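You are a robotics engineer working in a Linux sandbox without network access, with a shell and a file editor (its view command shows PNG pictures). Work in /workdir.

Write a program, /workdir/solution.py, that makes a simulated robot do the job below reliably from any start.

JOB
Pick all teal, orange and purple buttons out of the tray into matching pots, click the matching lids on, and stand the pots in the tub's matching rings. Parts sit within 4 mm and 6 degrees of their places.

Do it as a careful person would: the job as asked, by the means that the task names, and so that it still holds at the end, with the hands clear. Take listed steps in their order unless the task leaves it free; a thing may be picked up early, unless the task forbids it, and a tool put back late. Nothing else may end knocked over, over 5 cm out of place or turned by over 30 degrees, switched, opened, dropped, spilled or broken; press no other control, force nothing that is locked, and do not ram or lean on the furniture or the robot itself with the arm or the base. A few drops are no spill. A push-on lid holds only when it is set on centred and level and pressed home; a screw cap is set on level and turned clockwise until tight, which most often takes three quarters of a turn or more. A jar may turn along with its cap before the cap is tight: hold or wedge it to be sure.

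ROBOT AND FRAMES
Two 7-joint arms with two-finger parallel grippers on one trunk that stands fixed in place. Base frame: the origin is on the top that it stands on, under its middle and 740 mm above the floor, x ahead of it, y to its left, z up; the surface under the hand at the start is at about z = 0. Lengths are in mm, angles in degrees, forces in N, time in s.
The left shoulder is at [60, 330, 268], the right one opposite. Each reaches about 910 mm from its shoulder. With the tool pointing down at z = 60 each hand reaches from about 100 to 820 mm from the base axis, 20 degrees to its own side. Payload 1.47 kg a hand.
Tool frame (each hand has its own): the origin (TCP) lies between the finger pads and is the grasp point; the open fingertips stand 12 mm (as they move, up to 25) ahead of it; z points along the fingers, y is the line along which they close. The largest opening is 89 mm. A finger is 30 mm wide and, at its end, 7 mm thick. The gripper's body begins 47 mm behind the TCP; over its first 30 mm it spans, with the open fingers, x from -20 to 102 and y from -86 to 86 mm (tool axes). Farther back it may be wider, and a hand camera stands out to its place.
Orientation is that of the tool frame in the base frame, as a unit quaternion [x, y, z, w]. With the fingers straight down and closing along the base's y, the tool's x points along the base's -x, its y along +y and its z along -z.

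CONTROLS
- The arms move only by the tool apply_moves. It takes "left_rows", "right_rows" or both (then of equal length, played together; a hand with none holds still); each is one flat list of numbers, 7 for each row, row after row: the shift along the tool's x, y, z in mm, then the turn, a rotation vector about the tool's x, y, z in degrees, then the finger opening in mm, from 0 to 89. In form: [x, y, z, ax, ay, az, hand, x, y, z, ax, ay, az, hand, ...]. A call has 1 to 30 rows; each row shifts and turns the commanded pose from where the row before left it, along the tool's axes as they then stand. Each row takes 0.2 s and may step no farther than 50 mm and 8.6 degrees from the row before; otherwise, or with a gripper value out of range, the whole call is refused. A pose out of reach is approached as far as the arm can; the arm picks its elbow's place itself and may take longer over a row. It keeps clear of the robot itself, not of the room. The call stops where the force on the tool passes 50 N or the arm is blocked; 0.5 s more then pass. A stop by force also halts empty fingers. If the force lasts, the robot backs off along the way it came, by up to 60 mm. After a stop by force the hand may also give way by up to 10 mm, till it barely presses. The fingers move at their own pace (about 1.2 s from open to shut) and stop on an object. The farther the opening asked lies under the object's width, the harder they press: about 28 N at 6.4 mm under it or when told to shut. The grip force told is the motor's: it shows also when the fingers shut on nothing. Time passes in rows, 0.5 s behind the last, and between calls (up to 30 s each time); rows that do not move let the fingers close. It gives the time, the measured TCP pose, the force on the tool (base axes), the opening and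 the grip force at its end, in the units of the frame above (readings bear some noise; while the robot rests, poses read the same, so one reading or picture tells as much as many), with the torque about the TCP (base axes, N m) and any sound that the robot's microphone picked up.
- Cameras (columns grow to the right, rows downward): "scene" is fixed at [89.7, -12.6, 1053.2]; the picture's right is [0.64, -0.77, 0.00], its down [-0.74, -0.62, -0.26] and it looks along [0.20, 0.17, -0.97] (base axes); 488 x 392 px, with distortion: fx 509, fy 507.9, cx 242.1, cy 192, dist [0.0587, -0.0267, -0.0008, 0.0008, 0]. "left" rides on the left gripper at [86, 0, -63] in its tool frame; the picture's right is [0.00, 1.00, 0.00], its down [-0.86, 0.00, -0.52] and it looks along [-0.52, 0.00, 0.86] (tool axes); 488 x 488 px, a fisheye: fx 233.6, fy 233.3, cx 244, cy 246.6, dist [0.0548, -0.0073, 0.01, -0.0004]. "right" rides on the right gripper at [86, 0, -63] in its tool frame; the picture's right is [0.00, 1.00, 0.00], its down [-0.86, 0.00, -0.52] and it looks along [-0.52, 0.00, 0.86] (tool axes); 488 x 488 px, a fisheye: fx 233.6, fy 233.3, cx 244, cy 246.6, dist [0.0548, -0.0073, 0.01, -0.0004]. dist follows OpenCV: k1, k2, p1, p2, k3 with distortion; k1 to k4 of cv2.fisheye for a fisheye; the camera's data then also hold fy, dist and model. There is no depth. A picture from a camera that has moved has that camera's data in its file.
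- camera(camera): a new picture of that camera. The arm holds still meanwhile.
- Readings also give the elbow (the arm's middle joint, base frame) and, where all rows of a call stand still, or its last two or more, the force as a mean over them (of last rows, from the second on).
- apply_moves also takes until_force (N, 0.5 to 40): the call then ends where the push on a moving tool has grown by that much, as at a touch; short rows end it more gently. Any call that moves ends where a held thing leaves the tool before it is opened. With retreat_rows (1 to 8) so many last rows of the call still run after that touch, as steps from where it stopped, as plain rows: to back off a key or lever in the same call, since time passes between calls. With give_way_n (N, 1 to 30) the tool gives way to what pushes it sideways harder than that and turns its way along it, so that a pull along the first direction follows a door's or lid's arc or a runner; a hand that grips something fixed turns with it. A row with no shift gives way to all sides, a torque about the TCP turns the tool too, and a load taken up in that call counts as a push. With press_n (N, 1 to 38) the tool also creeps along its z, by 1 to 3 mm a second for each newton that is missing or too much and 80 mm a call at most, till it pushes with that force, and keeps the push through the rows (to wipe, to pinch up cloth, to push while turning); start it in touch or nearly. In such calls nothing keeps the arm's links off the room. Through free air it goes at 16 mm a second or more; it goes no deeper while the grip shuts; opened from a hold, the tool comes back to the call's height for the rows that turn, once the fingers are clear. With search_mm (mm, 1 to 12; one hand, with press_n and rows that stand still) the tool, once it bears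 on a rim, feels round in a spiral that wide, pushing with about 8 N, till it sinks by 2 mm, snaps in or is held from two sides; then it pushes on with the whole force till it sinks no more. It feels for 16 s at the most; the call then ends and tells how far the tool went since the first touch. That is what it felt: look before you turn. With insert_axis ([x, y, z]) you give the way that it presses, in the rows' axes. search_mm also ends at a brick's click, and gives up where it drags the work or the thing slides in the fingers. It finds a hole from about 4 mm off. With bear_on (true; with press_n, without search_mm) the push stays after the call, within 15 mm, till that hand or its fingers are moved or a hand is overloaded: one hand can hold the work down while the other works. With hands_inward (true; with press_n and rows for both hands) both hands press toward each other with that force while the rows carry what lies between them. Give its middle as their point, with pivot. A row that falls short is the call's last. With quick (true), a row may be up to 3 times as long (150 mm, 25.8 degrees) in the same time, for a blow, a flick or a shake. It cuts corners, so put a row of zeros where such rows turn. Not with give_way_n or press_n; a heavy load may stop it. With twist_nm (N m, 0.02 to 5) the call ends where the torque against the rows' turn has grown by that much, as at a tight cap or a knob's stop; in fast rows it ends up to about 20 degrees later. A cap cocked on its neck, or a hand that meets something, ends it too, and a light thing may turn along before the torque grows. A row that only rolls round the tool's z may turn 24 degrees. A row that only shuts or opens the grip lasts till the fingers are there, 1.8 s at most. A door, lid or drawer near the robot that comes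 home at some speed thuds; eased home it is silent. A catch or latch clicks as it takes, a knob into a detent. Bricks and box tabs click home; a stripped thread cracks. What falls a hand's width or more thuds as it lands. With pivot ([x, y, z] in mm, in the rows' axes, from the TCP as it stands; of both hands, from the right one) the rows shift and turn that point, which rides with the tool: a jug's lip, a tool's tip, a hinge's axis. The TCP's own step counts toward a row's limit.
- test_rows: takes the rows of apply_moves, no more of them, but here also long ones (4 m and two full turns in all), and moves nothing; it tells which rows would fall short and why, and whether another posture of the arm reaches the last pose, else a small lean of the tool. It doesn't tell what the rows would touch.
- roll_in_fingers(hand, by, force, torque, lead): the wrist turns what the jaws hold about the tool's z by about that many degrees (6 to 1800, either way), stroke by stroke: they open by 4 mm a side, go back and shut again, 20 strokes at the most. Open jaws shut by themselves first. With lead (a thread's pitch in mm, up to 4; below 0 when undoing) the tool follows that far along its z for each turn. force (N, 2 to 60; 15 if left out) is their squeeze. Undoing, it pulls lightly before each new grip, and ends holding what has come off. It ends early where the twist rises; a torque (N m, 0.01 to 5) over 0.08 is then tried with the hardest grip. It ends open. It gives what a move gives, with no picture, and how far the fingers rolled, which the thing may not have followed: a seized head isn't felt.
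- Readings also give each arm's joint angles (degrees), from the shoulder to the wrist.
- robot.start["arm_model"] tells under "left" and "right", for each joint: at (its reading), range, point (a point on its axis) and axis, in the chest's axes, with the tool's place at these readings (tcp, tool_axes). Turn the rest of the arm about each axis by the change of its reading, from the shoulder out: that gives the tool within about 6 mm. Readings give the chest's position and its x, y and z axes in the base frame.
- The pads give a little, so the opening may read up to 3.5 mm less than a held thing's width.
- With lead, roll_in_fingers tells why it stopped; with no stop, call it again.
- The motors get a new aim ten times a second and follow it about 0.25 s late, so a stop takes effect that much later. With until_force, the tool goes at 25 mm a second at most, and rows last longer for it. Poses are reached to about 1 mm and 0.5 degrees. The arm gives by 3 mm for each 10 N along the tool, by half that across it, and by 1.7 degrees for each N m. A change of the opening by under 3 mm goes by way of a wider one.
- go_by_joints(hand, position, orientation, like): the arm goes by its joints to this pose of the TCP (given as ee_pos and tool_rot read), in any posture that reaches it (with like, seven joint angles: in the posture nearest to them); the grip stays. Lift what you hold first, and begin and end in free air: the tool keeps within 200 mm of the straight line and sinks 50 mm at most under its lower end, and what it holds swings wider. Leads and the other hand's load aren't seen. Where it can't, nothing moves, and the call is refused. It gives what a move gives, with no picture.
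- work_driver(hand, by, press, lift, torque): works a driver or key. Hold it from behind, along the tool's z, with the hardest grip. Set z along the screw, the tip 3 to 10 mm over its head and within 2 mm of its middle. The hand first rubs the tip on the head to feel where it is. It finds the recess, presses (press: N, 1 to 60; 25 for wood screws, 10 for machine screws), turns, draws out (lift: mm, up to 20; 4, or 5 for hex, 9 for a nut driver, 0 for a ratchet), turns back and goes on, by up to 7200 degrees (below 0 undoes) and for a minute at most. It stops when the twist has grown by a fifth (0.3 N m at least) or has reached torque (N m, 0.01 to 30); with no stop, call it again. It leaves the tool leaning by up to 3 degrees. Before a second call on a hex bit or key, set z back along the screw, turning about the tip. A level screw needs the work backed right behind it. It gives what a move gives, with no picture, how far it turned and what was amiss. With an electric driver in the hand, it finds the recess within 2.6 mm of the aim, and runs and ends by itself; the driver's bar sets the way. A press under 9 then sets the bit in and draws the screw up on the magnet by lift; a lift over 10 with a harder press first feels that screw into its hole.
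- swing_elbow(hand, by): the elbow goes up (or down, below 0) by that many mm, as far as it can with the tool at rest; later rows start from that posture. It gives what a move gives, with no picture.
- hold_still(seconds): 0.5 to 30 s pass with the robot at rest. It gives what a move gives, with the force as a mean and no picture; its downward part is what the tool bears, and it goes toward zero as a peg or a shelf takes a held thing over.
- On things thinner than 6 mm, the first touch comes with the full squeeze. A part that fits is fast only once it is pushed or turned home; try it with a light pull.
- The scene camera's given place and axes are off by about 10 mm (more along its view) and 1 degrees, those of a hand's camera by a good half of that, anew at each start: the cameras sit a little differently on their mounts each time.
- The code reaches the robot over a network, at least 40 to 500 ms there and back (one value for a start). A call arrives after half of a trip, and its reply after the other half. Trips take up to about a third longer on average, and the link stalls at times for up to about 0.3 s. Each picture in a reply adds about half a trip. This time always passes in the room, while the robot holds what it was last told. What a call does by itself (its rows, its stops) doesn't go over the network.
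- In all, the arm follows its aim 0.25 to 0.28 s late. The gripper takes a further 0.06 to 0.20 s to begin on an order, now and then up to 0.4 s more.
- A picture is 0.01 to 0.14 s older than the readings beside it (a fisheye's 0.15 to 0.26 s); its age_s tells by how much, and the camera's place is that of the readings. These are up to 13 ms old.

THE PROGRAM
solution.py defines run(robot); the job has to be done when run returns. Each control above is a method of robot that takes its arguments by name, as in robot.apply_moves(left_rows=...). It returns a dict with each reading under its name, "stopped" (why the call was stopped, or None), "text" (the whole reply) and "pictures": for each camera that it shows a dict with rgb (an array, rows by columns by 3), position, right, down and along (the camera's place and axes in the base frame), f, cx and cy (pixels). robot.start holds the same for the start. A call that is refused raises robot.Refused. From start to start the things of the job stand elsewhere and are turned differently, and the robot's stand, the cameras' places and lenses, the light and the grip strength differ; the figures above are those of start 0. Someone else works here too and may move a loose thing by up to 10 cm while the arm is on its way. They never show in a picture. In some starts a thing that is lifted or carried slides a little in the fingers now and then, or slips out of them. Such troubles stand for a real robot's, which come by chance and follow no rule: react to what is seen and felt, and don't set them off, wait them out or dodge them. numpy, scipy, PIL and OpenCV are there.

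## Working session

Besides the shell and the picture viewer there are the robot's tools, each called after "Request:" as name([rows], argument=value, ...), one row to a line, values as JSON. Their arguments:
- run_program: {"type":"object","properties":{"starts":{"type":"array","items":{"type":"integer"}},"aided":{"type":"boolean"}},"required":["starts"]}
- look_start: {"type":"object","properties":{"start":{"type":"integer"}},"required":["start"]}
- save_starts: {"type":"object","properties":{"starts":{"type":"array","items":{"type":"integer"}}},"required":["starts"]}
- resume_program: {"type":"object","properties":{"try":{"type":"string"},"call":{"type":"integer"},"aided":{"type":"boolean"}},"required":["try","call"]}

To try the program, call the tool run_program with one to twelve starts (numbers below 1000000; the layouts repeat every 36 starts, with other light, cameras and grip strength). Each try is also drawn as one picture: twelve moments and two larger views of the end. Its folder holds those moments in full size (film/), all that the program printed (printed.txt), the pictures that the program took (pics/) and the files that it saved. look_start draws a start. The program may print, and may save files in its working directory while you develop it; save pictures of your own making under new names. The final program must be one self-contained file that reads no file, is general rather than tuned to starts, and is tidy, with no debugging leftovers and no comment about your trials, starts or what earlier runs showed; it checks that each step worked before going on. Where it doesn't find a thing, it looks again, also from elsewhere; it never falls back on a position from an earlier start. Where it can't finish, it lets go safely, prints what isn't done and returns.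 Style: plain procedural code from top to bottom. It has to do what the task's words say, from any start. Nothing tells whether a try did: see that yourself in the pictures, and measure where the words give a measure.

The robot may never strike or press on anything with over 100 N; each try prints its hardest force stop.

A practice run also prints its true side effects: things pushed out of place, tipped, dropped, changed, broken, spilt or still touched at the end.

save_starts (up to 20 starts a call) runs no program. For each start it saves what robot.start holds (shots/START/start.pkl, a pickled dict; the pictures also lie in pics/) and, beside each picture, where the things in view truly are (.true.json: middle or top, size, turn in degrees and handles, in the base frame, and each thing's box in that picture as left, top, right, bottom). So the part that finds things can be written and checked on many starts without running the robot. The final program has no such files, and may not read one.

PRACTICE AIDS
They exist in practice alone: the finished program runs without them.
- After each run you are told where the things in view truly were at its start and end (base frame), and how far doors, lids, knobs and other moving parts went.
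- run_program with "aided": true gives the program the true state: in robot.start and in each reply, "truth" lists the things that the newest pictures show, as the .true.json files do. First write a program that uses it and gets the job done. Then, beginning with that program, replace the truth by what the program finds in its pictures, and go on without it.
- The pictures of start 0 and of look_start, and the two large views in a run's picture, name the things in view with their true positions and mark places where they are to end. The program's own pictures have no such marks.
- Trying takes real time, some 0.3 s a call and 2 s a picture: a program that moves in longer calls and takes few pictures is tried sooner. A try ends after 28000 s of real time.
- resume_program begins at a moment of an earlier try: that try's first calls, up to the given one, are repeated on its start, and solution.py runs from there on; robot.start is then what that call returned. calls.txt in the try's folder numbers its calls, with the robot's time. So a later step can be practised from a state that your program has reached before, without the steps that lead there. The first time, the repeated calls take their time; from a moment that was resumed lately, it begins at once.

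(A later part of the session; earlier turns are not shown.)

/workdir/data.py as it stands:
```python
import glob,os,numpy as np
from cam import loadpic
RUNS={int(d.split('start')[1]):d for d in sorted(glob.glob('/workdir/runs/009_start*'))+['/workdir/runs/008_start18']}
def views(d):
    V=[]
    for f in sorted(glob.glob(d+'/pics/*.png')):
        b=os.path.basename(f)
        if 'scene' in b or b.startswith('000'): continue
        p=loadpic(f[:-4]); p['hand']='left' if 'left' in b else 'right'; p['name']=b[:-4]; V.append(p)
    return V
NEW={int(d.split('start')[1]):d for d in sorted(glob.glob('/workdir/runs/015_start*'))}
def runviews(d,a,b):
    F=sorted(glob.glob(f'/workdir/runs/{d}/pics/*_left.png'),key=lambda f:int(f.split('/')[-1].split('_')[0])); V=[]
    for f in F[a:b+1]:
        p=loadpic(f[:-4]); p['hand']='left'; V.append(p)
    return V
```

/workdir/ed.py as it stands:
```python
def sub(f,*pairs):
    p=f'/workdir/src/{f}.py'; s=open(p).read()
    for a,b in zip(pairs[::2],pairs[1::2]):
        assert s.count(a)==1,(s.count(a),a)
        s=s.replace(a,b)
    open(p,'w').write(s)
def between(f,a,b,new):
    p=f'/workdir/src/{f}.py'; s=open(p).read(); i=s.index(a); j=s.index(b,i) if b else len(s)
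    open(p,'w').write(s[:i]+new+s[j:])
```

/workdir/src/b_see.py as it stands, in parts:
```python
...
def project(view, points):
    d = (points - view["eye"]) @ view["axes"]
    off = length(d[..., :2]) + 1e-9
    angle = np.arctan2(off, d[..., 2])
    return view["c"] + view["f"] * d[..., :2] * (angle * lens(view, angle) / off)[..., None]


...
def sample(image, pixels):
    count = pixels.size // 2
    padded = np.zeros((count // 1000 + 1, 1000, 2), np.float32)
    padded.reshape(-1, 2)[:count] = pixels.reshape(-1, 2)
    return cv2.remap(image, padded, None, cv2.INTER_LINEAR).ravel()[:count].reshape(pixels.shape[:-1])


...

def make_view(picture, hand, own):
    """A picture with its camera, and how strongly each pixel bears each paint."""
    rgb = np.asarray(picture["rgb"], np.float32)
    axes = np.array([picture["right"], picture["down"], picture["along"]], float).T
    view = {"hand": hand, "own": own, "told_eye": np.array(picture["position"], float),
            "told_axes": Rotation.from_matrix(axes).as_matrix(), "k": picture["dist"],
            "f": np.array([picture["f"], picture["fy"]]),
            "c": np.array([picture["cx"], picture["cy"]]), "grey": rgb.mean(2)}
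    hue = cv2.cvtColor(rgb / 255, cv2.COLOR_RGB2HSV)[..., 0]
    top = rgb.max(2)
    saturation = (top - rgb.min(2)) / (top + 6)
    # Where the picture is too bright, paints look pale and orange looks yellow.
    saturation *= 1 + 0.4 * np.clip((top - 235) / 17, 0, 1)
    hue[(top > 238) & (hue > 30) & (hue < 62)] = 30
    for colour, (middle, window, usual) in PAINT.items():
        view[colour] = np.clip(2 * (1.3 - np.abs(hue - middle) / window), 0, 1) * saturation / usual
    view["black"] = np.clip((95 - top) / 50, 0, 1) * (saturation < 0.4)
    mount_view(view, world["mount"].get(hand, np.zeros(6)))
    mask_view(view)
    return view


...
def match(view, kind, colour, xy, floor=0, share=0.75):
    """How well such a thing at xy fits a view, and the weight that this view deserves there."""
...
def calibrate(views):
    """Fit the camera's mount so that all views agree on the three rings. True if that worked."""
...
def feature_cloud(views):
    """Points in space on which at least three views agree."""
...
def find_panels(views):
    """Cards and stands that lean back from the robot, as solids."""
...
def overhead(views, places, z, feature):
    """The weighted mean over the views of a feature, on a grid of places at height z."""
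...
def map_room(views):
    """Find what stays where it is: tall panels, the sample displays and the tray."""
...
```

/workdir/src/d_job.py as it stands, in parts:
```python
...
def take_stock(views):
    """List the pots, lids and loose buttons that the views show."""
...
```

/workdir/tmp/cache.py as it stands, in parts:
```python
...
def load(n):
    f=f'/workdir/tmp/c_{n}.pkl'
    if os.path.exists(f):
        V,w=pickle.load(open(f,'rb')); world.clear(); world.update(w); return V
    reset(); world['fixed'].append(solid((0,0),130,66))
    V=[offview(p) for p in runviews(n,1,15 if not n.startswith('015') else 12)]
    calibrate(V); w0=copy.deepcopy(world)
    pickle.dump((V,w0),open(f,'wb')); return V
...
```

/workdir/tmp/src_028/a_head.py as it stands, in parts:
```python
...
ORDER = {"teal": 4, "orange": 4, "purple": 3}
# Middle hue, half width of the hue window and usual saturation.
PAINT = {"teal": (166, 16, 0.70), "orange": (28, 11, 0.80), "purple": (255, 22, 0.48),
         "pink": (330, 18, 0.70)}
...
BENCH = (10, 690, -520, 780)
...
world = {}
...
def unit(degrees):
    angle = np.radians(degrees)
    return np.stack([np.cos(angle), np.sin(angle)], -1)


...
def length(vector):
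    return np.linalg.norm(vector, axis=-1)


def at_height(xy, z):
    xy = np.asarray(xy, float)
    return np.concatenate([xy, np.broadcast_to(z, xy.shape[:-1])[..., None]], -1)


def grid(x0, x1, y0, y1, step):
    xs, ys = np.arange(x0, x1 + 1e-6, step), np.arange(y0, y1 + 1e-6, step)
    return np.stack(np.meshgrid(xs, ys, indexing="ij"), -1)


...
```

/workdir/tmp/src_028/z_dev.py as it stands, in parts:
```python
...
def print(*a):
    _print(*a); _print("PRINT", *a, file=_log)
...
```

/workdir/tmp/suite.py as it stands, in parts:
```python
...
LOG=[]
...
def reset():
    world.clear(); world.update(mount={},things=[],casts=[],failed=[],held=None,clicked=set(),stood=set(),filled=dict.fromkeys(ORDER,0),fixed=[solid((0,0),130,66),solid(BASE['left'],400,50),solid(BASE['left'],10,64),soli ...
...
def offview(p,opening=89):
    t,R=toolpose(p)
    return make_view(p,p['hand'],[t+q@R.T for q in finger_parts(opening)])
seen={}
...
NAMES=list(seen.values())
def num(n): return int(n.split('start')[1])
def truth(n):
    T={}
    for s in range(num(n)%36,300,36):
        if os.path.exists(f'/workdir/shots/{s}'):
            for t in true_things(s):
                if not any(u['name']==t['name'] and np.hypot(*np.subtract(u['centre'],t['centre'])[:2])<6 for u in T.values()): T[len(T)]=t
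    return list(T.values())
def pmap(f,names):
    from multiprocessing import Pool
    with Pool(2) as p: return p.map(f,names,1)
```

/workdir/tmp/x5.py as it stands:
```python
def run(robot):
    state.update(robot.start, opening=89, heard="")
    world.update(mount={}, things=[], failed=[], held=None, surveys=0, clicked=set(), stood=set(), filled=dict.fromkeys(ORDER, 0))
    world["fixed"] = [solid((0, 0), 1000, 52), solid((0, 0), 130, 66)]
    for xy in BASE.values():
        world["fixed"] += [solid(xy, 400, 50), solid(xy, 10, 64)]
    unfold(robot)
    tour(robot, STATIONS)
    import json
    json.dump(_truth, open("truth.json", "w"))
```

```bash
cd /workdir && cat > tmp/e29.py <<'EOF'
from ed import *
sub('b_see',
'''def make_view(picture, hand, own):
    """A picture with its camera, and how strongly each pixel bears each paint."""
    rgb = np.asarray(picture["rgb"], np.float32)
''','''def balanced(rgb):
    """A picture without the camera's colour cast, which the pale surfaces seen so far reveal."""
    pixels = rgb[:300:3, ::3].reshape(-1, 3)
    top = pixels.max(1)
    pale = pixels[(top > 60) & (top < 250) & (pixels.min(1) > 0.62 * top)]
    if len(pale) > 500:
        world["casts"].append(np.median(pale / pale.mean(1, keepdims=True), 0))
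    cast = np.median(world["casts"] or [np.ones(3, np.float32)], 0)
    return np.minimum(rgb / cast, 255 / cast.max())


def make_view(picture, hand, own):
    """A picture with its camera, and how strongly each pixel bears each paint."""
    raw = np.asarray(picture["rgb"], np.float32)
    rgb = balanced(raw)
''',
'''    top = rgb.max(2)
    saturation = (top - rgb.min(2)) / (top + 6)
''','''    top, glare = rgb.max(2), raw.max(2)
    saturation = (top - rgb.min(2)) / (top + 6)
''',
'np.clip((top - 235) / 17, 0, 1)','np.clip((glare - 235) / 17, 0, 1)',
'hue[(top > 238) &','hue[(glare > 238) &')
sub('a_head','''PAINT = {"teal": (166, 16, 0.70), "orange": (28, 11, 0.80), "purple": (255, 22, 0.48),''','''PAINT = {"teal": (167, 16, 0.70), "orange": (28, 11, 0.80), "purple": (254, 22, 0.48),''')
sub('d_job','''    world.update(mount={}, things=[], failed=[], held=None, surveys=0, clicked=set(), stood=set(),
                 filled=dict.fromkeys(ORDER, 0))''','''    world.update(mount={}, casts=[], things=[], failed=[], held=None, surveys=0, clicked=set(),
                 stood=set(), filled=dict.fromkeys(ORDER, 0))''')
EOF
PYTHONPATH=. python3 tmp/e29.py
cat > tmp/u6.py <<'EOF'
exec(open('/workdir/tmp/suite.py').read())
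def job(n):
    reset(); LOG.clear(); V=[offview(p) for p in runviews(n,1,15)]
    if not calibrate(V): return n+' NO CALIBRATION '+str(LOG)
    pickle.dump(copy.deepcopy(world),open(f'/workdir/tmp/w_{n}.pkl','wb'))
    map_room(V); take_stock(V); T=truth(n); s='%3d L%-2d'%(num(n),num(n)%36)
    for l in LOG:
        if l[0]=='panel': s+=' P(%d t%d f%d %d..%d w%d)'%(l[1],l[3],l[7],l[8],l[9],l[9]-l[8])
        if l[0] in('board','stand'): s+=' %s(%d,%d %dx%d)'%(l[0][0].upper(),*l[1],max(l[2]),min(l[2]))
        if l[0]=='tray': s+=' T(%d,%d %.2f)'%(*l[1],l[2][0])
    got=[l for l in LOG if l[0]=='thing' and l[2] in ORDER]; err=[]
    NM={"button": " coat button", "lid": " snap lid", "pot": " button pot", "closed":"x"}
    for _,k,c,xy,sc in got:
        d=[np.hypot(*(xy-t['centre'][:2])) for t in T if t['name']==c+NM[k]]
        if k=='lid' and c!='teal': continue
        if not d or min(d)>5: s+=' PHANTOM %s %s %s %.2f'%(c,k,xy.round(),sc)
        else: err.append(min(d))
    if len(got)!=17: s+=' COUNT %d'%len(got)
    return s+' e%.1f s%.2f'%(max(err),min(l[4] for l in got))
for r in pmap(job,sorted([n for n in NAMES if len(sys.argv)<2 or str(num(n)) in sys.argv],key=lambda n:num(n)%36)): print(r)
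EOF
time python3 tmp/u6.py
```

```text
108 L0  P(906 t0 f528 -103..334 w437) S(472,649 196x15) B(344,445 207x100) T(289,120 0.09) e1.5 s0.82
 37 L1  P(713 t0 f526 -96..337 w433) S(474,649 196x15) B(346,444 207x100) T(290,119 0.09) e2.2 s0.94
110 L2  P(709 t0 f529 -247..96 w343) P(197 t0 f467 327..574 w247) S(473,450 198x16) B(345,246 208x100) B(344,655 208x100) T(290,-79 0.09) e1.5 s0.96
254 L2  P(426 t0 f529 -280..89 w369) P(121 t0 f468 328..571 w243) S(473,450 198x16) B(345,654 208x99) B(345,246 208x100) T(290,-79 0.10) e1.8 s0.96
 75 L3  P(1579 t0 f527 -104..333 w437) P(31 t2 f495 506..681 w175) S(473,649 196x16) B(346,444 207x102) T(290,120 0.10) e2.3 s0.93
 76 L4  P(833 t2 f523 -104..333 w437) S(473,649 196x16) B(345,444 208x101) T(290,120 0.09) e1.4 s0.95
292 L4  P(901 t2 f524 -103..325 w428) P(27 t0 f471 522..625 w103) S(472,650 195x15) B(344,445 207x100) T(289,120 0.09) e1.9 s0.94
 77 L5  P(796 t-2 f512 -108..330 w438) P(22 t4 f518 484..566 w82) S(473,649 196x16) B(344,445 207x100) T(290,120 0.08) e2.3 s0.89
 42 L6  P(1381 t-2 f516 -154..280 w434) P(35 t0 f468 526..646 w120) S(473,649 196x16) B(345,444 208x102) T(290,120 0.09) e1.3 s0.93
 43 L7  P(975 t0 f522 -226..207 w433) P(119 t0 f467 427..619 w192) S(473,550 198x16) B(345,741 208x75) B(344,345 207x100) T(289,20 0.09) e1.1 s0.90
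115 L7  P(910 t0 f521 -223..210 w433) P(120 t0 f467 427..668 w241) S(472,550 196x18) B(345,345 208x100) B(344,742 208x75) T(289,21 0.09) e1.4 s0.97
 80 L8  P(929 t-2 f512 -77..360 w437) P(22 t0 f468 528..612 w84) S(474,650 198x16) B(346,445 207x100) T(290,120 0.10) e1.5 s0.90
 81 L9  P(1095 t-2 f516 -172..264 w436) P(21 t-4 f422 579..644 w65) S(473,649 196x16) B(344,445 207x100) T(289,120 0.10) e1.5 s0.91
 46 L10 P(775 t0 f527 -97..332 w429) S(472,650 195x15) B(344,445 207x100) T(289,120 0.08) e2.0 s0.91
118 L10 P(1270 t0 f528 -104..335 w439) P(29 t-2 f446 545..712 w167) S(473,650 198x16) B(345,445 208x100) T(290,122 0.09) e1.2 s0.95
 47 L11 P(568 t0 f529 -128..301 w429) P(41 t0 f469 459..595 w136) S(472,550 198x15) B(344,742 207x75) B(344,345 207x100) T(289,20 0.09) e2.0 s0.93
119 L11 P(554 t0 f530 -127..302 w429) P(34 t0 f471 433..596 w163) S(473,550 196x16) B(345,346 208x99) T(290,21 0.08) PHANTOM purple button [430. 729.] 0.90 COUNT 18 e1.9 s0.90
263 L11 P(913 t0 f530 -134..310 w444) P(121 t-2 f450 446..619 w173) S(474,551 198x16) B(346,346 207x100) B(345,742 208x74) T(290,21 0.10) e2.6 s0.96
 84 L12 P(1120 t0 f524 -7..444 w451) S(473,715 128x16) B(344,545 207x102) T(289,221 0.09) e1.2 s0.93
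 85 L13 P(909 t2 f521 -135..302 w437) P(23 t0 f466 528..623 w95) S(474,649 196x15) B(346,445 207x100) T(290,120 0.10) e1.4 s0.97
265 L13 P(942 t2 f520 -135..302 w437) P(23 t0 f471 528..625 w97) S(473,649 196x16) B(345,444 208x102) T(290,120 0.09) e2.0 s0.94
 50 L14 P(896 t-2 f520 -62..375 w437) S(473,649 196x16) B(345,444 208x100) T(290,120 0.09) e1.5 s0.95
230 L14 P(398 t0 f529 -72..356 w428) S(474,649 196x15) B(346,445 207x100) T(290,120 0.08) e2.3 s0.92
 87 L15 P(1257 t0 f512 -112..328 w440) S(472,650 198x18) B(344,445 207x100) T(289,120 0.10) e1.2 s0.97
267 L15 P(577 t0 f517 -102..326 w428) S(474,650 195x15) B(346,445 207x100) T(290,122 0.09) e2.2 s0.94
 52 L16 P(1325 t-2 f512 -115..323 w438) S(474,651 196x16) B(346,445 207x100) T(290,120 0.09) e1.6 s0.94
 88 L16 P(713 t-2 f512 -110..323 w433) S(474,650 195x15) B(346,445 207x100) T(290,122 0.09) e1.4 s0.95
268 L16 P(652 t-2 f513 -114..323 w437) S(473,650 198x16) B(345,445 208x100) T(290,122 0.08) e1.1 s0.94
 89 L17 P(732 t0 f527 -104..334 w438) S(473,649 196x16) B(345,444 208x102) T(290,120 0.08) e1.8 s0.91
 90 L18 P(889 t0 f527 -5..435 w440) S(472,715 128x15) B(344,545 207x102) T(289,221 0.09) e1.4 s0.96
 91 L19 P(583 t0 f531 -119..309 w428) S(473,651 196x16) B(345,445 208x100) T(289,122 0.08) e1.6 s0.83
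235 L19 P(551 t0 f525 -119..310 w429) S(473,651 196x16) B(345,445 208x100) T(289,122 0.08) e1.3 s0.84
 92 L20 P(568 t0 f513 -69..367 w436) S(474,649 196x15) B(346,445 207x100) T(290,120 0.10) e1.8 s0.94
 93 L21 P(1460 t0 f527 -106..335 w441) P(21 t-8 f389 613..682 w69) S(473,650 198x16) B(345,445 208x100) T(290,120 0.09) e1.2 s0.91
 94 L22 P(878 t0 f527 -53..384 w437) S(473,690 178x16) B(345,495 208x100) T(289,171 0.09) e1.4 s0.92
 95 L23 P(933 t2 f520 -213..224 w437) S(473,649 196x16) B(345,444 208x100) T(289,120 0.08) e1.6 s0.91
 60 L24 P(1609 t0 f477 -6..444 w450) S(422,715 128x14) B(294,544 208x100) T(239,221 0.10) e1.3 s0.87
132 L24 P(522 t0 f481 4..434 w430) S(422,715 128x12) B(295,544 207x100) T(239,221 0.08) e2.7 s0.76
240 L24 P(1111 t0 f479 -6..434 w440) S(423,715 128x14) B(296,545 208x99) T(239,221 0.09) e1.3 s0.84
 97 L25 P(1342 t-2 f512 -57..384 w441) P(28 t0 f471 529..672 w143) S(473,650 195x16) B(345,445 208x100) T(290,120 0.09) e1.5 s0.98
 62 L26 P(799 t0 f522 -192..236 w428) P(23 t4 f517 489..619 w130) S(474,648 198x15) B(346,444 207x100) T(290,120 0.09) e2.9 s0.92
 98 L26 P(641 t-2 f518 -179..257 w436) P(21 t0 f464 531..607 w76) S(473,649 196x16) B(344,444 208x101) T(289,120 0.09) e2.0 s0.91
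278 L26 P(937 t0 f522 -198..238 w436) S(474,649 196x15) B(346,445 207x100) T(290,120 0.09) e2.5 s0.91
 63 L27 P(978 t0 f516 -32..406 w438) S(473,690 178x16) B(345,493 208x100) T(289,170 0.08) e1.4 s0.84
135 L27 P(1460 t0 f516 -34..410 w444) S(471,690 177x16) B(344,495 208x100) T(289,170 0.10) e1.2 s0.86
100 L28 P(882 t-2 f513 -71..366 w437) S(473,651 196x16) B(345,445 208x100) T(296,116 0.09) e1.2 s0.90
101 L29 P(777 t0 f526 -112..318 w430) S(473,649 196x16) B(344,445 207x100) T(289,120 0.09) e2.3 s0.93
138 L30 P(985 t0 f528 -103..336 w439) P(29 t0 f464 527..611 w84) S(473,649 196x16) B(345,444 208x102) T(290,120 0.09) e1.2 s0.96
246 L30 P(673 t0 f528 -95..335 w430) S(474,651 196x15) B(346,445 207x100) T(290,120 0.09) e1.4 s0.95
 67 L31 P(503 t0 f510 -108..325 w433) S(473,649 196x16) B(344,445 207x100) T(289,120 0.08) COUNT 16 e2.1 s0.93
103 L31 P(1053 t0 f510 -112..327 w439) S(473,651 196x16) B(345,445 208x100) T(290,120 0.10) e1.2 s0.67
 68 L32 P(725 t0 f528 -203..234 w437) P(68 t-2 f451 444..690 w246) S(473,550 196x16) B(345,345 208x100) B(344,742 208x75) T(289,20 0.09) e1.7 s0.92
140 L32 P(528 t0 f531 -202..234 w436) P(50 t0 f466 428..599 w171) S(473,550 196x16) B(345,742 208x73) B(345,345 208x100) T(290,20 0.09) e1.6 s0.90
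248 L32 P(867 t0 f528 -203..235 w438) P(119 t-2 f449 441..683 w242) S(474,550 196x16) B(345,742 208x74) B(345,345 208x100) T(290,20 0.10) e1.4 s0.94
141 L33 P(760 t0 f525 -153..284 w437) P(56 t-2 f450 492..623 w131) S(473,600 196x16) B(344,395 207x99) T(289,71 0.10) e1.6 s0.85
142 L34 P(681 t0 f528 -102..334 w436) S(474,651 196x15) B(345,445 208x100) T(290,120 0.09) e1.5 s0.73
143 L35 P(497 t-2 f512 7..444 w437) S(473,649 196x16) B(345,444 208x102) T(289,120 0.08) COUNT 16 e2.4 s0.92
real	8m36.455s
user	15m27.380s
sys	0m49.972s
```

```bash
cd /workdir && cat > tmp/u7.py <<'EOF'
exec(open('/workdir/tmp/suite.py').read())
def loaded(n):
    world.clear(); world.update(pickle.load(open(f'/workdir/tmp/w_{n}.pkl','rb'))); LOG.clear()
    return [offview(p) for p in runviews(n,1,15)]
def job(n):
    V=loaded(n); map_room(V); take_stock(V); s=n+'\n'
    s+=' '.join('%s%s(%d,%d)%.2f'%(l[2][0],l[1][0],*l[3],l[4]) for l in LOG if l[0]=='thing')+'\n'
    s+=' '.join('%s(%d,%d)'%(t['name'],*t['centre'][:2]) for t in truth(n) if 'coat' not in t['name'] or not any(l[0]=='thing' and np.hypot(*(l[3]-t['centre'][:2]))<5 for l in LOG))
    return s
if __name__=='__main__':
    for r in pmap(job,[seen[int(a)] for a in sys.argv[1:]]): print(r)
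EOF
time python3 tmp/u7.py 67 143 103 142
```

```text
018_start67
tl(372,-68)0.99 ol(385,-178)1.00 pl(453,-47)0.98 tp(382,340)0.97 op(501,374)0.98 pp(289,317)0.97 tb(498,-177)0.97 tb(164,-73)0.97 tb(227,-128)0.93 ob(150,248)0.99 ob(284,-173)0.99 ob(96,243)0.99 ob(356,77)0.99 pb(143,109)1.00 pb(192,231)0.99 pb(274,19)0.97 pb(288,74)0.98 pb(248,206)0.97 bb(332,165)0.95 bb(289,118)0.92
order tub(437,124) teal button pot(382,340) teal coat button(269,256) orange button pot(502,375) purple button pot(290,317) teal snap lid(373,-68)
028_start143
tl(273,-66)0.93 ol(441,-182)1.00 pl(564,-77)1.00 tp(356,316)0.94 op(448,328)0.98 pp(278,329)0.97 tb(354,-149)0.97 tb(311,-190)0.97 tb(340,201)0.92 ob(131,236)0.99 ob(390,-102)0.99 ob(178,278)0.98 ob(179,110)0.98 pb(168,50)1.00 pb(221,314)0.97 pb(251,97)0.93 pb(248,205)0.98 pb(289,74)0.97 bb(288,117)0.97 bb(331,164)0.94
order tub(440,127) teal button pot(356,316) teal coat button(255,255) orange button pot(449,328) purple button pot(279,329) teal snap lid(274,-66)
024_start103
tl(373,-68)1.00 ol(386,-178)1.00 pl(454,-47)0.99 tp(382,340)0.99 op(502,375)0.98 pp(290,317)0.98 tb(499,-175)0.99 tb(164,-73)0.98 tb(228,-128)0.98 tb(269,255)0.67 ob(150,248)1.00 ob(356,77)0.99 ob(284,-172)0.99 ob(97,242)0.99 pb(192,231)1.00 pb(143,108)1.00 pb(275,19)0.99 pb(248,206)1.00 pb(289,75)0.99 bb(288,119)0.98 bb(332,164)0.97
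order tub(437,124) teal button pot(382,340) orange button pot(502,375) purple button pot(290,317) teal snap lid(373,-68)
028_start142
tl(261,-67)0.90 ol(154,-75)1.00 pl(542,-181)1.00 tp(363,316)0.96 op(457,324)1.00 pp(283,300)1.00 tb(222,39)0.97 tb(345,124)0.94 tb(173,361)0.93 tb(279,363)0.73 ob(100,107)1.00 ob(182,138)1.00 ob(375,-36)0.99 ob(415,-21)0.95 pb(149,24)1.00 pb(226,125)0.98 pb(342,-101)0.95 pb(289,74)0.98 pb(249,206)0.97 bb(332,165)0.96 bb(289,118)0.92
order tub(441,135) teal button pot(363,316) orange button pot(458,324) purple button pot(283,300) teal snap lid(261,-67)
real	0m30.988s
user	0m54.099s
sys	0m3.887s
```

```bash
cd /workdir && cat > tmp/u8.py <<'EOF'
exec(open('/workdir/tmp/u7.py').read().split('def job')[0])
ims=[]
for n,xy in ((67,(269,256)),(143,(255,255)),(142,(279,365))):
    V=loaded(seen[n]); P=runviews(seen[n],1,15); xy=np.array(xy,float); row=[]
    print(n,end=' ')
    for v,p in zip(V,P):
        f,w=match(v,'button','teal',xy)
        if w>0:
            sl=np.degrees(np.arctan2(length(v['eye'][:2]-xy),v['eye'][2])); print('(%d,%d s%d %.2f)'%(*(v['eye'][:2]-xy),sl,f),end=' ')
            u=project(v,at_height(xy,7)).astype(int); im=np.pad(np.asarray(p['rgb']),((30,30),(30,30),(0,0)))[u[1]:u[1]+60,u[0]:u[0]+60,::-1]; row.append(cv2.resize(im,(180,180),interpolation=cv2.INTER_CUBIC))
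    print(); row=(row+[row[0]*0]*8)[:8]; ims.append(np.hstack(row))
cv2.imwrite('/workdir/tmp/m.png',np.vstack(ims))
EOF
python3 tmp/u8.py
```

```text
67 (131,446 s57 0.00) (133,325 s49 0.08) (130,187 s37 1.00) (132,46 s25 1.00) (132,-92 s28 0.95) (-41,-537 s61 0.00) (-22,-418 s54 0.03) (-18,-289 s44 0.43) (-21,-147 s26 0.37) (12,-9 s2 1.00) 
143 (139,444 s57 0.01) (140,188 s38 1.00) (144,44 s26 1.00) (144,-96 s30 0.93) (-21,-531 s60 0.00) (-3,-419 s54 0.00) (-1,-286 s43 0.39) (-2,-143 s25 0.11) (26,-8 s5 0.97) 
142 (116,347 s50 0.98) (115,226 s40 1.00) (114,83 s24 1.00) (113,-50 s22 0.98) (-44,-656 s65 0.00) (-24,-538 s60 0.00) (-21,-409 s53 0.00) (-26,-267 s41 1.00) (12,-127 s22 0.45) (-26,12 s5 1.00) 
```

View /workdir/tmp/m.png

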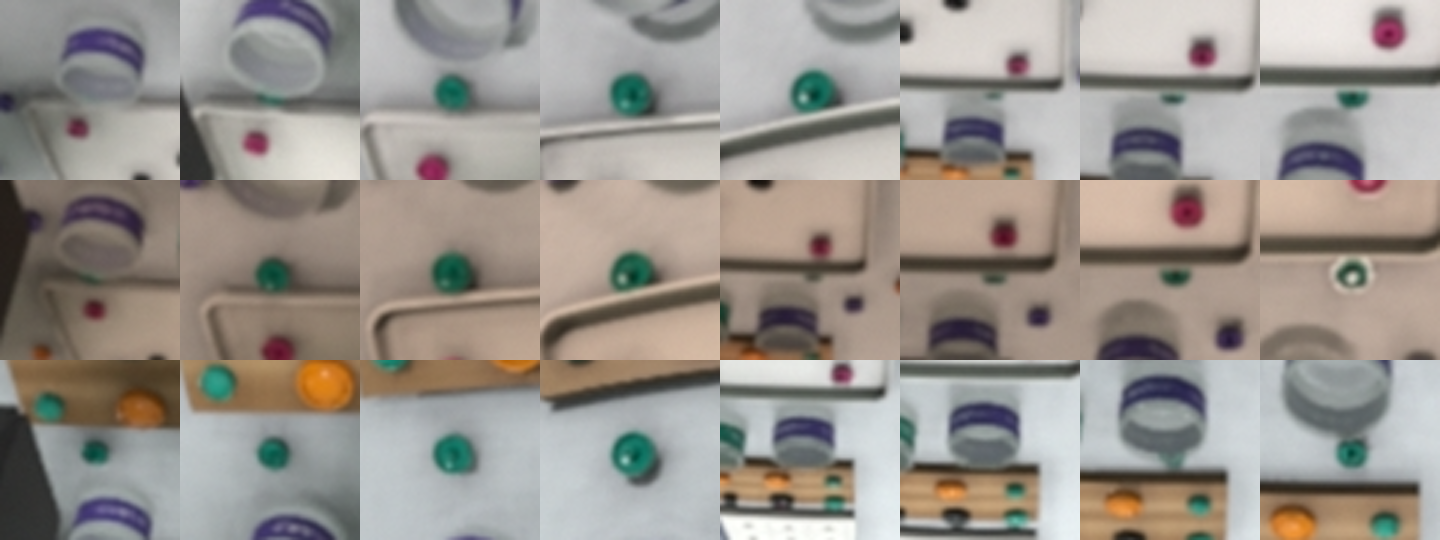

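```bash
cd /workdir && cat > tmp/u9.py <<'EOF'
exec(open('/workdir/tmp/u7.py').read().split('def job')[0])
rows=[]
for n in (119,254,115):
    V=loaded(seen[n]); pan=find_panels(V); world['fixed']+=pan
    places=grid(*BENCH,1.5)
    o=overhead(V,places,10,lambda v,p:sample(v['orange'],p)); g=overhead(V,places,10,lambda v,p:sample(v['grey'],p))
    a=np.dstack([g,g,g]); a[o>0.33,0]=0; a=a[::-1,::-1]
    l=LOG[0]; turn,slope,foot=l[3],l[5],l[7]
    face=grid(0,260,-400,450,1.5); pl=(foot+slope*face[...,:1])*unit(turn)+face[...,1:]*unit(turn+90)
    world['fixed']=world['fixed'][:-len(pan)]
    f=overhead(V,pl,face[...,0],lambda v,p:sample(v['grey'],p)); f=np.dstack([f,f,f])
    for y in (l[8],l[9]): f[:,int((y+400)/1.5)]=(0,0,255)
    f=f[::-1,::-1]; F=np.zeros((a.shape[0],f.shape[1],3)); F[:f.shape[0]]=f
    rows.append(np.hstack([a,F]))
cv2.imwrite('/workdir/tmp/m.png',np.vstack(rows).astype(np.uint8))
EOF
python3 tmp/u9.py
```

```text
(no output)
```

View /workdir/tmp/m.png

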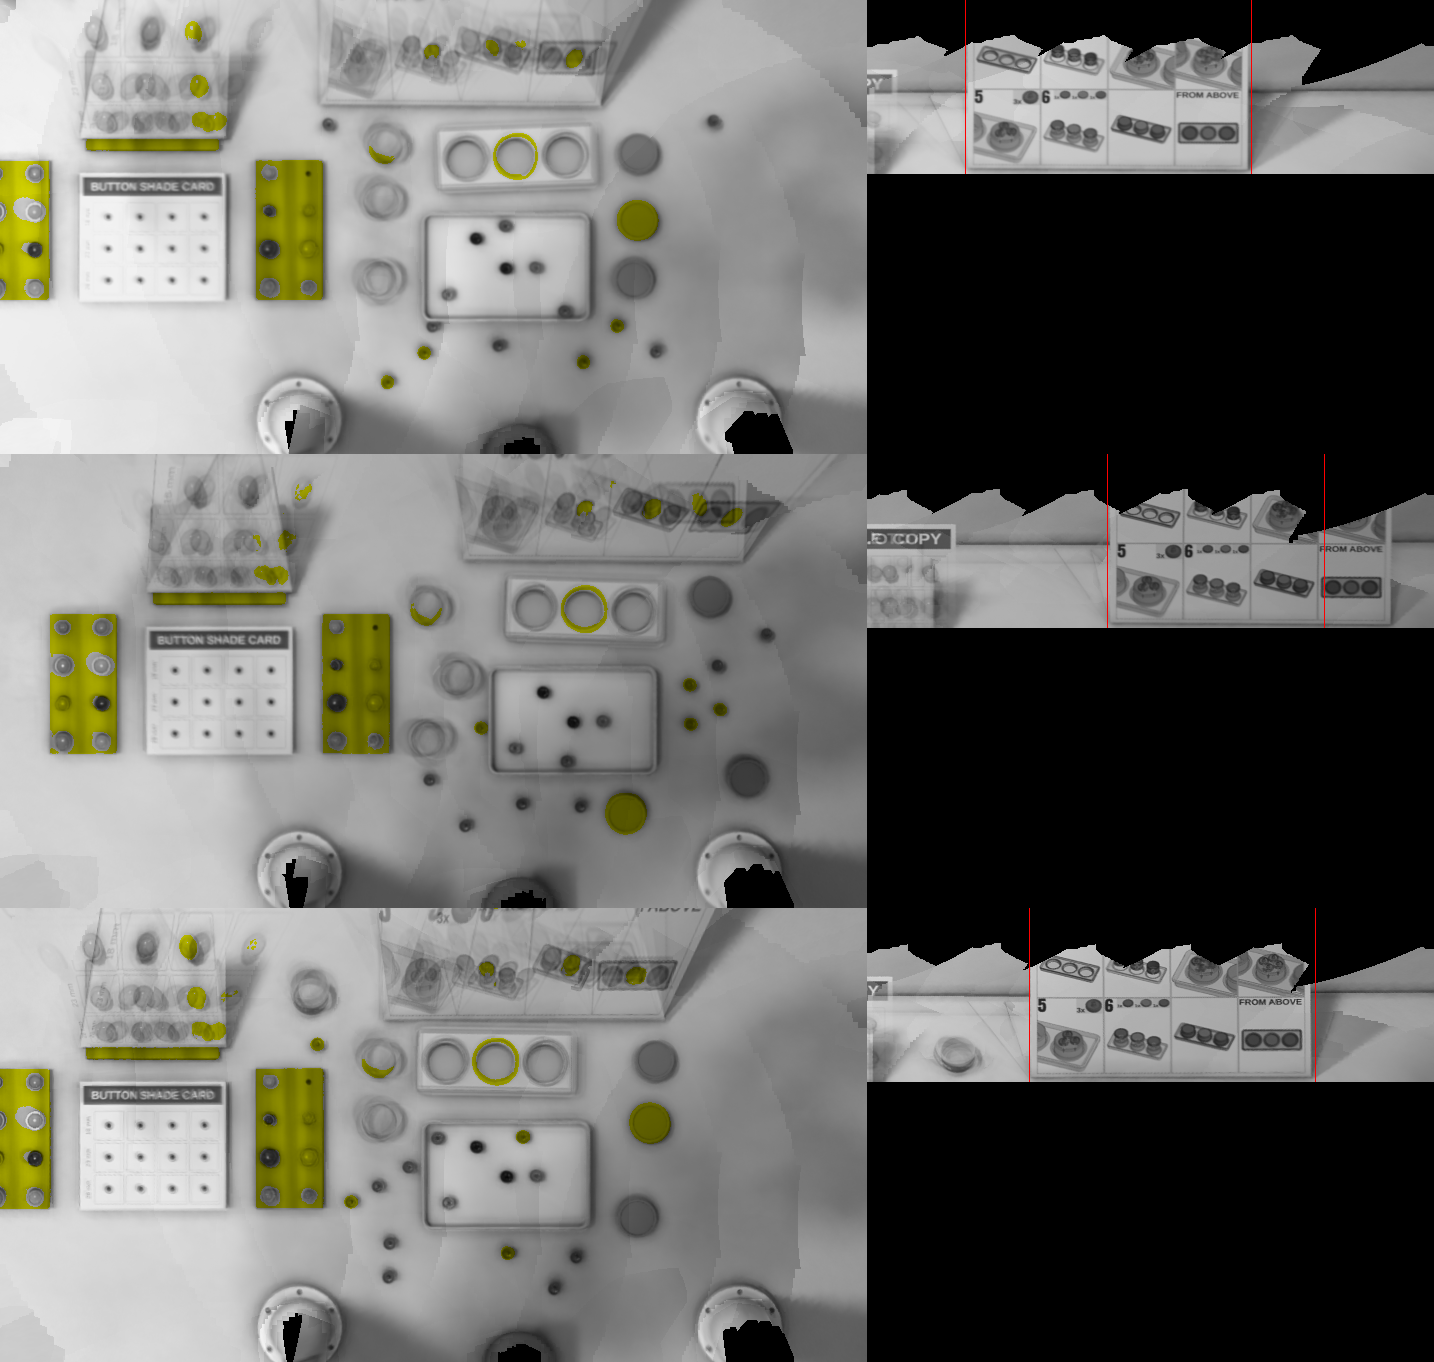

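```bash
cd /workdir && cat > tmp/u10.py <<'EOF'
exec(open('/workdir/tmp/u7.py').read().split('def job')[0])
def job(n):
    views=loaded(n)
    cloud = feature_cloud(views); pickle.dump(cloud,open(f'/workdir/tmp/cloud_{n}.pkl','wb'))
    cloud = cloud[(cloud[:, 2] > 28) & (cloud[:, 2] < 300) & (cloud[:, 0] < BENCH[1])]
    cloud = cloud[cloud[:, 0] > np.mean([xy[0] for xy in world["rings"].values()])]
    best = (0,)
    for turn in np.arange(-30, 31, 2):
        for slope in np.arange(0.1, 0.7, 0.04):
            foot = np.sort(cloud[:, :2] @ unit(turn) - slope * cloud[:, 2])
            count = np.searchsorted(foot, foot + 8) - np.arange(len(foot))
            best = max(best, (count.max() - abs(turn) / 10, turn, slope, foot[count.argmax()] + 4))
    _, turn, slope, foot = best
    depth = cloud[:, :2] @ unit(turn) - slope * cloud[:, 2] - foot
    marks=np.sort((cloud[:, :2] @ unit(turn + 90))[np.abs(depth)<5])
    ends=np.percentile(marks,[3,97])
    face = grid(25, 150, ends[0] - 200, ends[1] + 200, 1)
    places = (foot + slope * face[..., :1]) * unit(turn) + face[..., 1:] * unit(turn + 90)
    prof=np.median(overhead(views, places, face[..., 0], ridges), 0); y=face[0,:,1]
    pk=[i for i in range(4,len(y)-4) if prof[i]==prof[i-4:i+5].min() and prof[i]<-0.012]
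    return '%3d L%-2d %4d %4d | '%(num(n),num(n)%36,*ends)+' '.join('%d:%d'%(y[i],-prof[i]*1000) for i in pk)
for r in pmap(job,sorted(NAMES,key=lambda n:num(n)%36)): print(r)
EOF
time python3 tmp/u10.py
```

```text
108 L0   -66  314 | -91:96 -80:37 19:65 120:76 221:83 320:52 331:16
 37 L1   -44  314 | -91:74 -80:19 19:53 120:61 221:56 319:51
110 L2  -207   71 | -337:60 -326:36 -226:91 -125:98 -24:82 73:36 90:20
254 L2  -206   70 | -337:41 -326:26 -225:71 -125:76 -24:72 75:53
 75 L3   -72  315 | -91:77 -79:18 19:61 119:76 220:81 319:46 332:16
 76 L4   -47  315 | -92:109 -81:41 18:61 119:72 220:65 319:36
292 L4   -65  314 | -91:110 -80:41 19:69 120:73 221:69 319:29
 77 L5   -72  310 | -94:71 -83:12 16:50 117:72 217:82 317:33 328:18
 42 L6  -101  283 | -125:32 -119:53 -109:30 -9:49 90:90 190:83 290:40 301:22
 43 L7  -167  187 | -219:107 -208:47 -108:76 -7:84 93:96 192:67
115 L7  -150  190 | -217:102 -206:42 -106:59 -5:73 94:74 194:66
 80 L8   -25  343 | -63:44 47:53 147:66 248:90 348:48
 81 L9  -128  247 | -160:71 -148:34 -47:46 52:64 153:77 252:50 266:13
 46 L10  -59  314 | -91:65 20:39 122:26 222:34 319:29
118 L10  -74  318 | -90:94 -79:44 20:80 121:76 221:80 321:57 333:14
 47 L11  -93  281 | -125:98 -113:21 -12:39 87:56 188:56 285:30 301:14 435:26
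119 L11  -90  282 | -123:101 -112:28 -11:48 88:60 189:62 288:30 302:13 437:25 450:14
263 L11  -82  283 | -122:116 -111:56 -11:74 89:91 190:97 289:80 301:33 440:32 454:23 479:12
 84 L12   24  415 | 7:104 18:61 118:69 219:74 320:83 420:49 433:23
 85 L13  -76  284 | -124:100 -113:30 -12:68 88:81 189:76 288:36 301:15
265 L13  -87  282 | -125:95 -113:27 -13:67 87:80 188:75 287:47 299:21
 50 L14  -17  340 | -69:101 -59:32 41:68 142:89 243:78 342:33 353:13 527:28
230 L14  -22  337 | -69:97 -58:18 43:39 143:53 244:59 342:42 529:28
 87 L15  -77  313 | -98:98 -86:44 13:65 114:80 214:93 314:40 326:14
267 L15  -60  306 | -97:86 -86:17 13:44 114:57 215:65 312:33
 52 L16  -85  302 | -103:102 -92:48 8:62 108:74 209:72 309:44 320:24
 88 L16  -69  303 | -103:106 -92:30 8:53 108:64 209:71 309:39 321:24
268 L16  -80  304 | -103:102 -92:33 7:50 108:80 209:85 308:49
 89 L17  -69  314 | -90:93 -78:16 20:53 121:68 221:71 321:43
 90 L18   26  414 | 8:92 19:36 119:63 220:80 321:75 421:32 434:14
 91 L19  -81  290 | -114:80 -103:17 -3:48 97:60 197:62 295:32
235 L19  -49  292 | -114:95 -103:27 -3:44 97:54 198:59 297:27
 92 L20  -24  345 | -56:43 53:33 154:72 254:68 354:45 531:30
 93 L21  -80  318 | -91:92 -80:53 19:67 120:82 221:94 321:54 332:23
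 94 L22  -20  363 | -40:67 -29:26 70:70 171:69 272:65 369:34 386:17
 95 L23 -154  208 | -202:74 -191:41 -90:42 9:82 111:75 209:37
 60 L24   25  414 | 9:73 19:36 119:52 220:72 321:72 419:25 435:23
132 L24   30  406 | 8:68 121:18 221:39 321:40 419:36
240 L24   27  411 | 9:94 20:46 120:76 221:83 322:78 421:57 434:18
 97 L25  -26  365 | -43:27 -38:24 70:46 171:73 272:79 371:41 384:15 544:19 558:20
 62 L26 -153  219 | -188:94 -177:28 -76:61 24:72 125:63 223:45
 98 L26 -145  234 | -169:51 -54:13 44:49 144:61 242:45 257:13
278 L26 -158  218 | -187:104 -176:34 -75:71 25:69 126:58 223:37
 63 L27    2  384 | -17:90 -7:38 92:45 193:70 294:78 393:37 409:19
135 L27   -1  391 | -18:105 -7:62 92:98 193:101 294:93 393:35 407:17 580:16
100 L28  -37  349 | -59:105 -48:43 51:68 152:71 253:55 352:44
101 L29  -76  299 | -107:86 -95:23 4:46 105:47 205:72 303:40 316:17
138 L30  -54  315 | -91:88 -79:35 20:71 121:76 221:92 321:59 332:12
246 L30  -58  314 | -90:85 -79:24 20:49 121:59 222:61 321:40
 67 L31  -73  306 | -99:80 -88:23 12:36 112:57 213:63 312:40
103 L31  -77  310 | -98:75 -87:21 12:56 113:79 214:91 313:58 324:12
 68 L32 -154  215 | -191:106 -180:44 -80:66 20:81 121:79 220:42 235:22
140 L32 -164  214 | -191:96 -179:30 -80:61 20:71 121:70 220:44 235:20
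248 L32 -143  218 | -191:92 -180:54 -80:82 19:52 123:31 221:52 234:19
141 L33  -94  265 | -140:87 -129:25 -29:55 70:67 171:70 271:42 285:19
142 L34  -44  315 | -91:87 -80:24 20:42 121:54 221:62 321:38
143 L35   39  427 | 19:85 31:22 131:36 232:52 333:56 430:36 445:18 547:25 561:12 616:12 622:13
real	3m42.753s
user	6m30.034s
sys	0m46.155s
```

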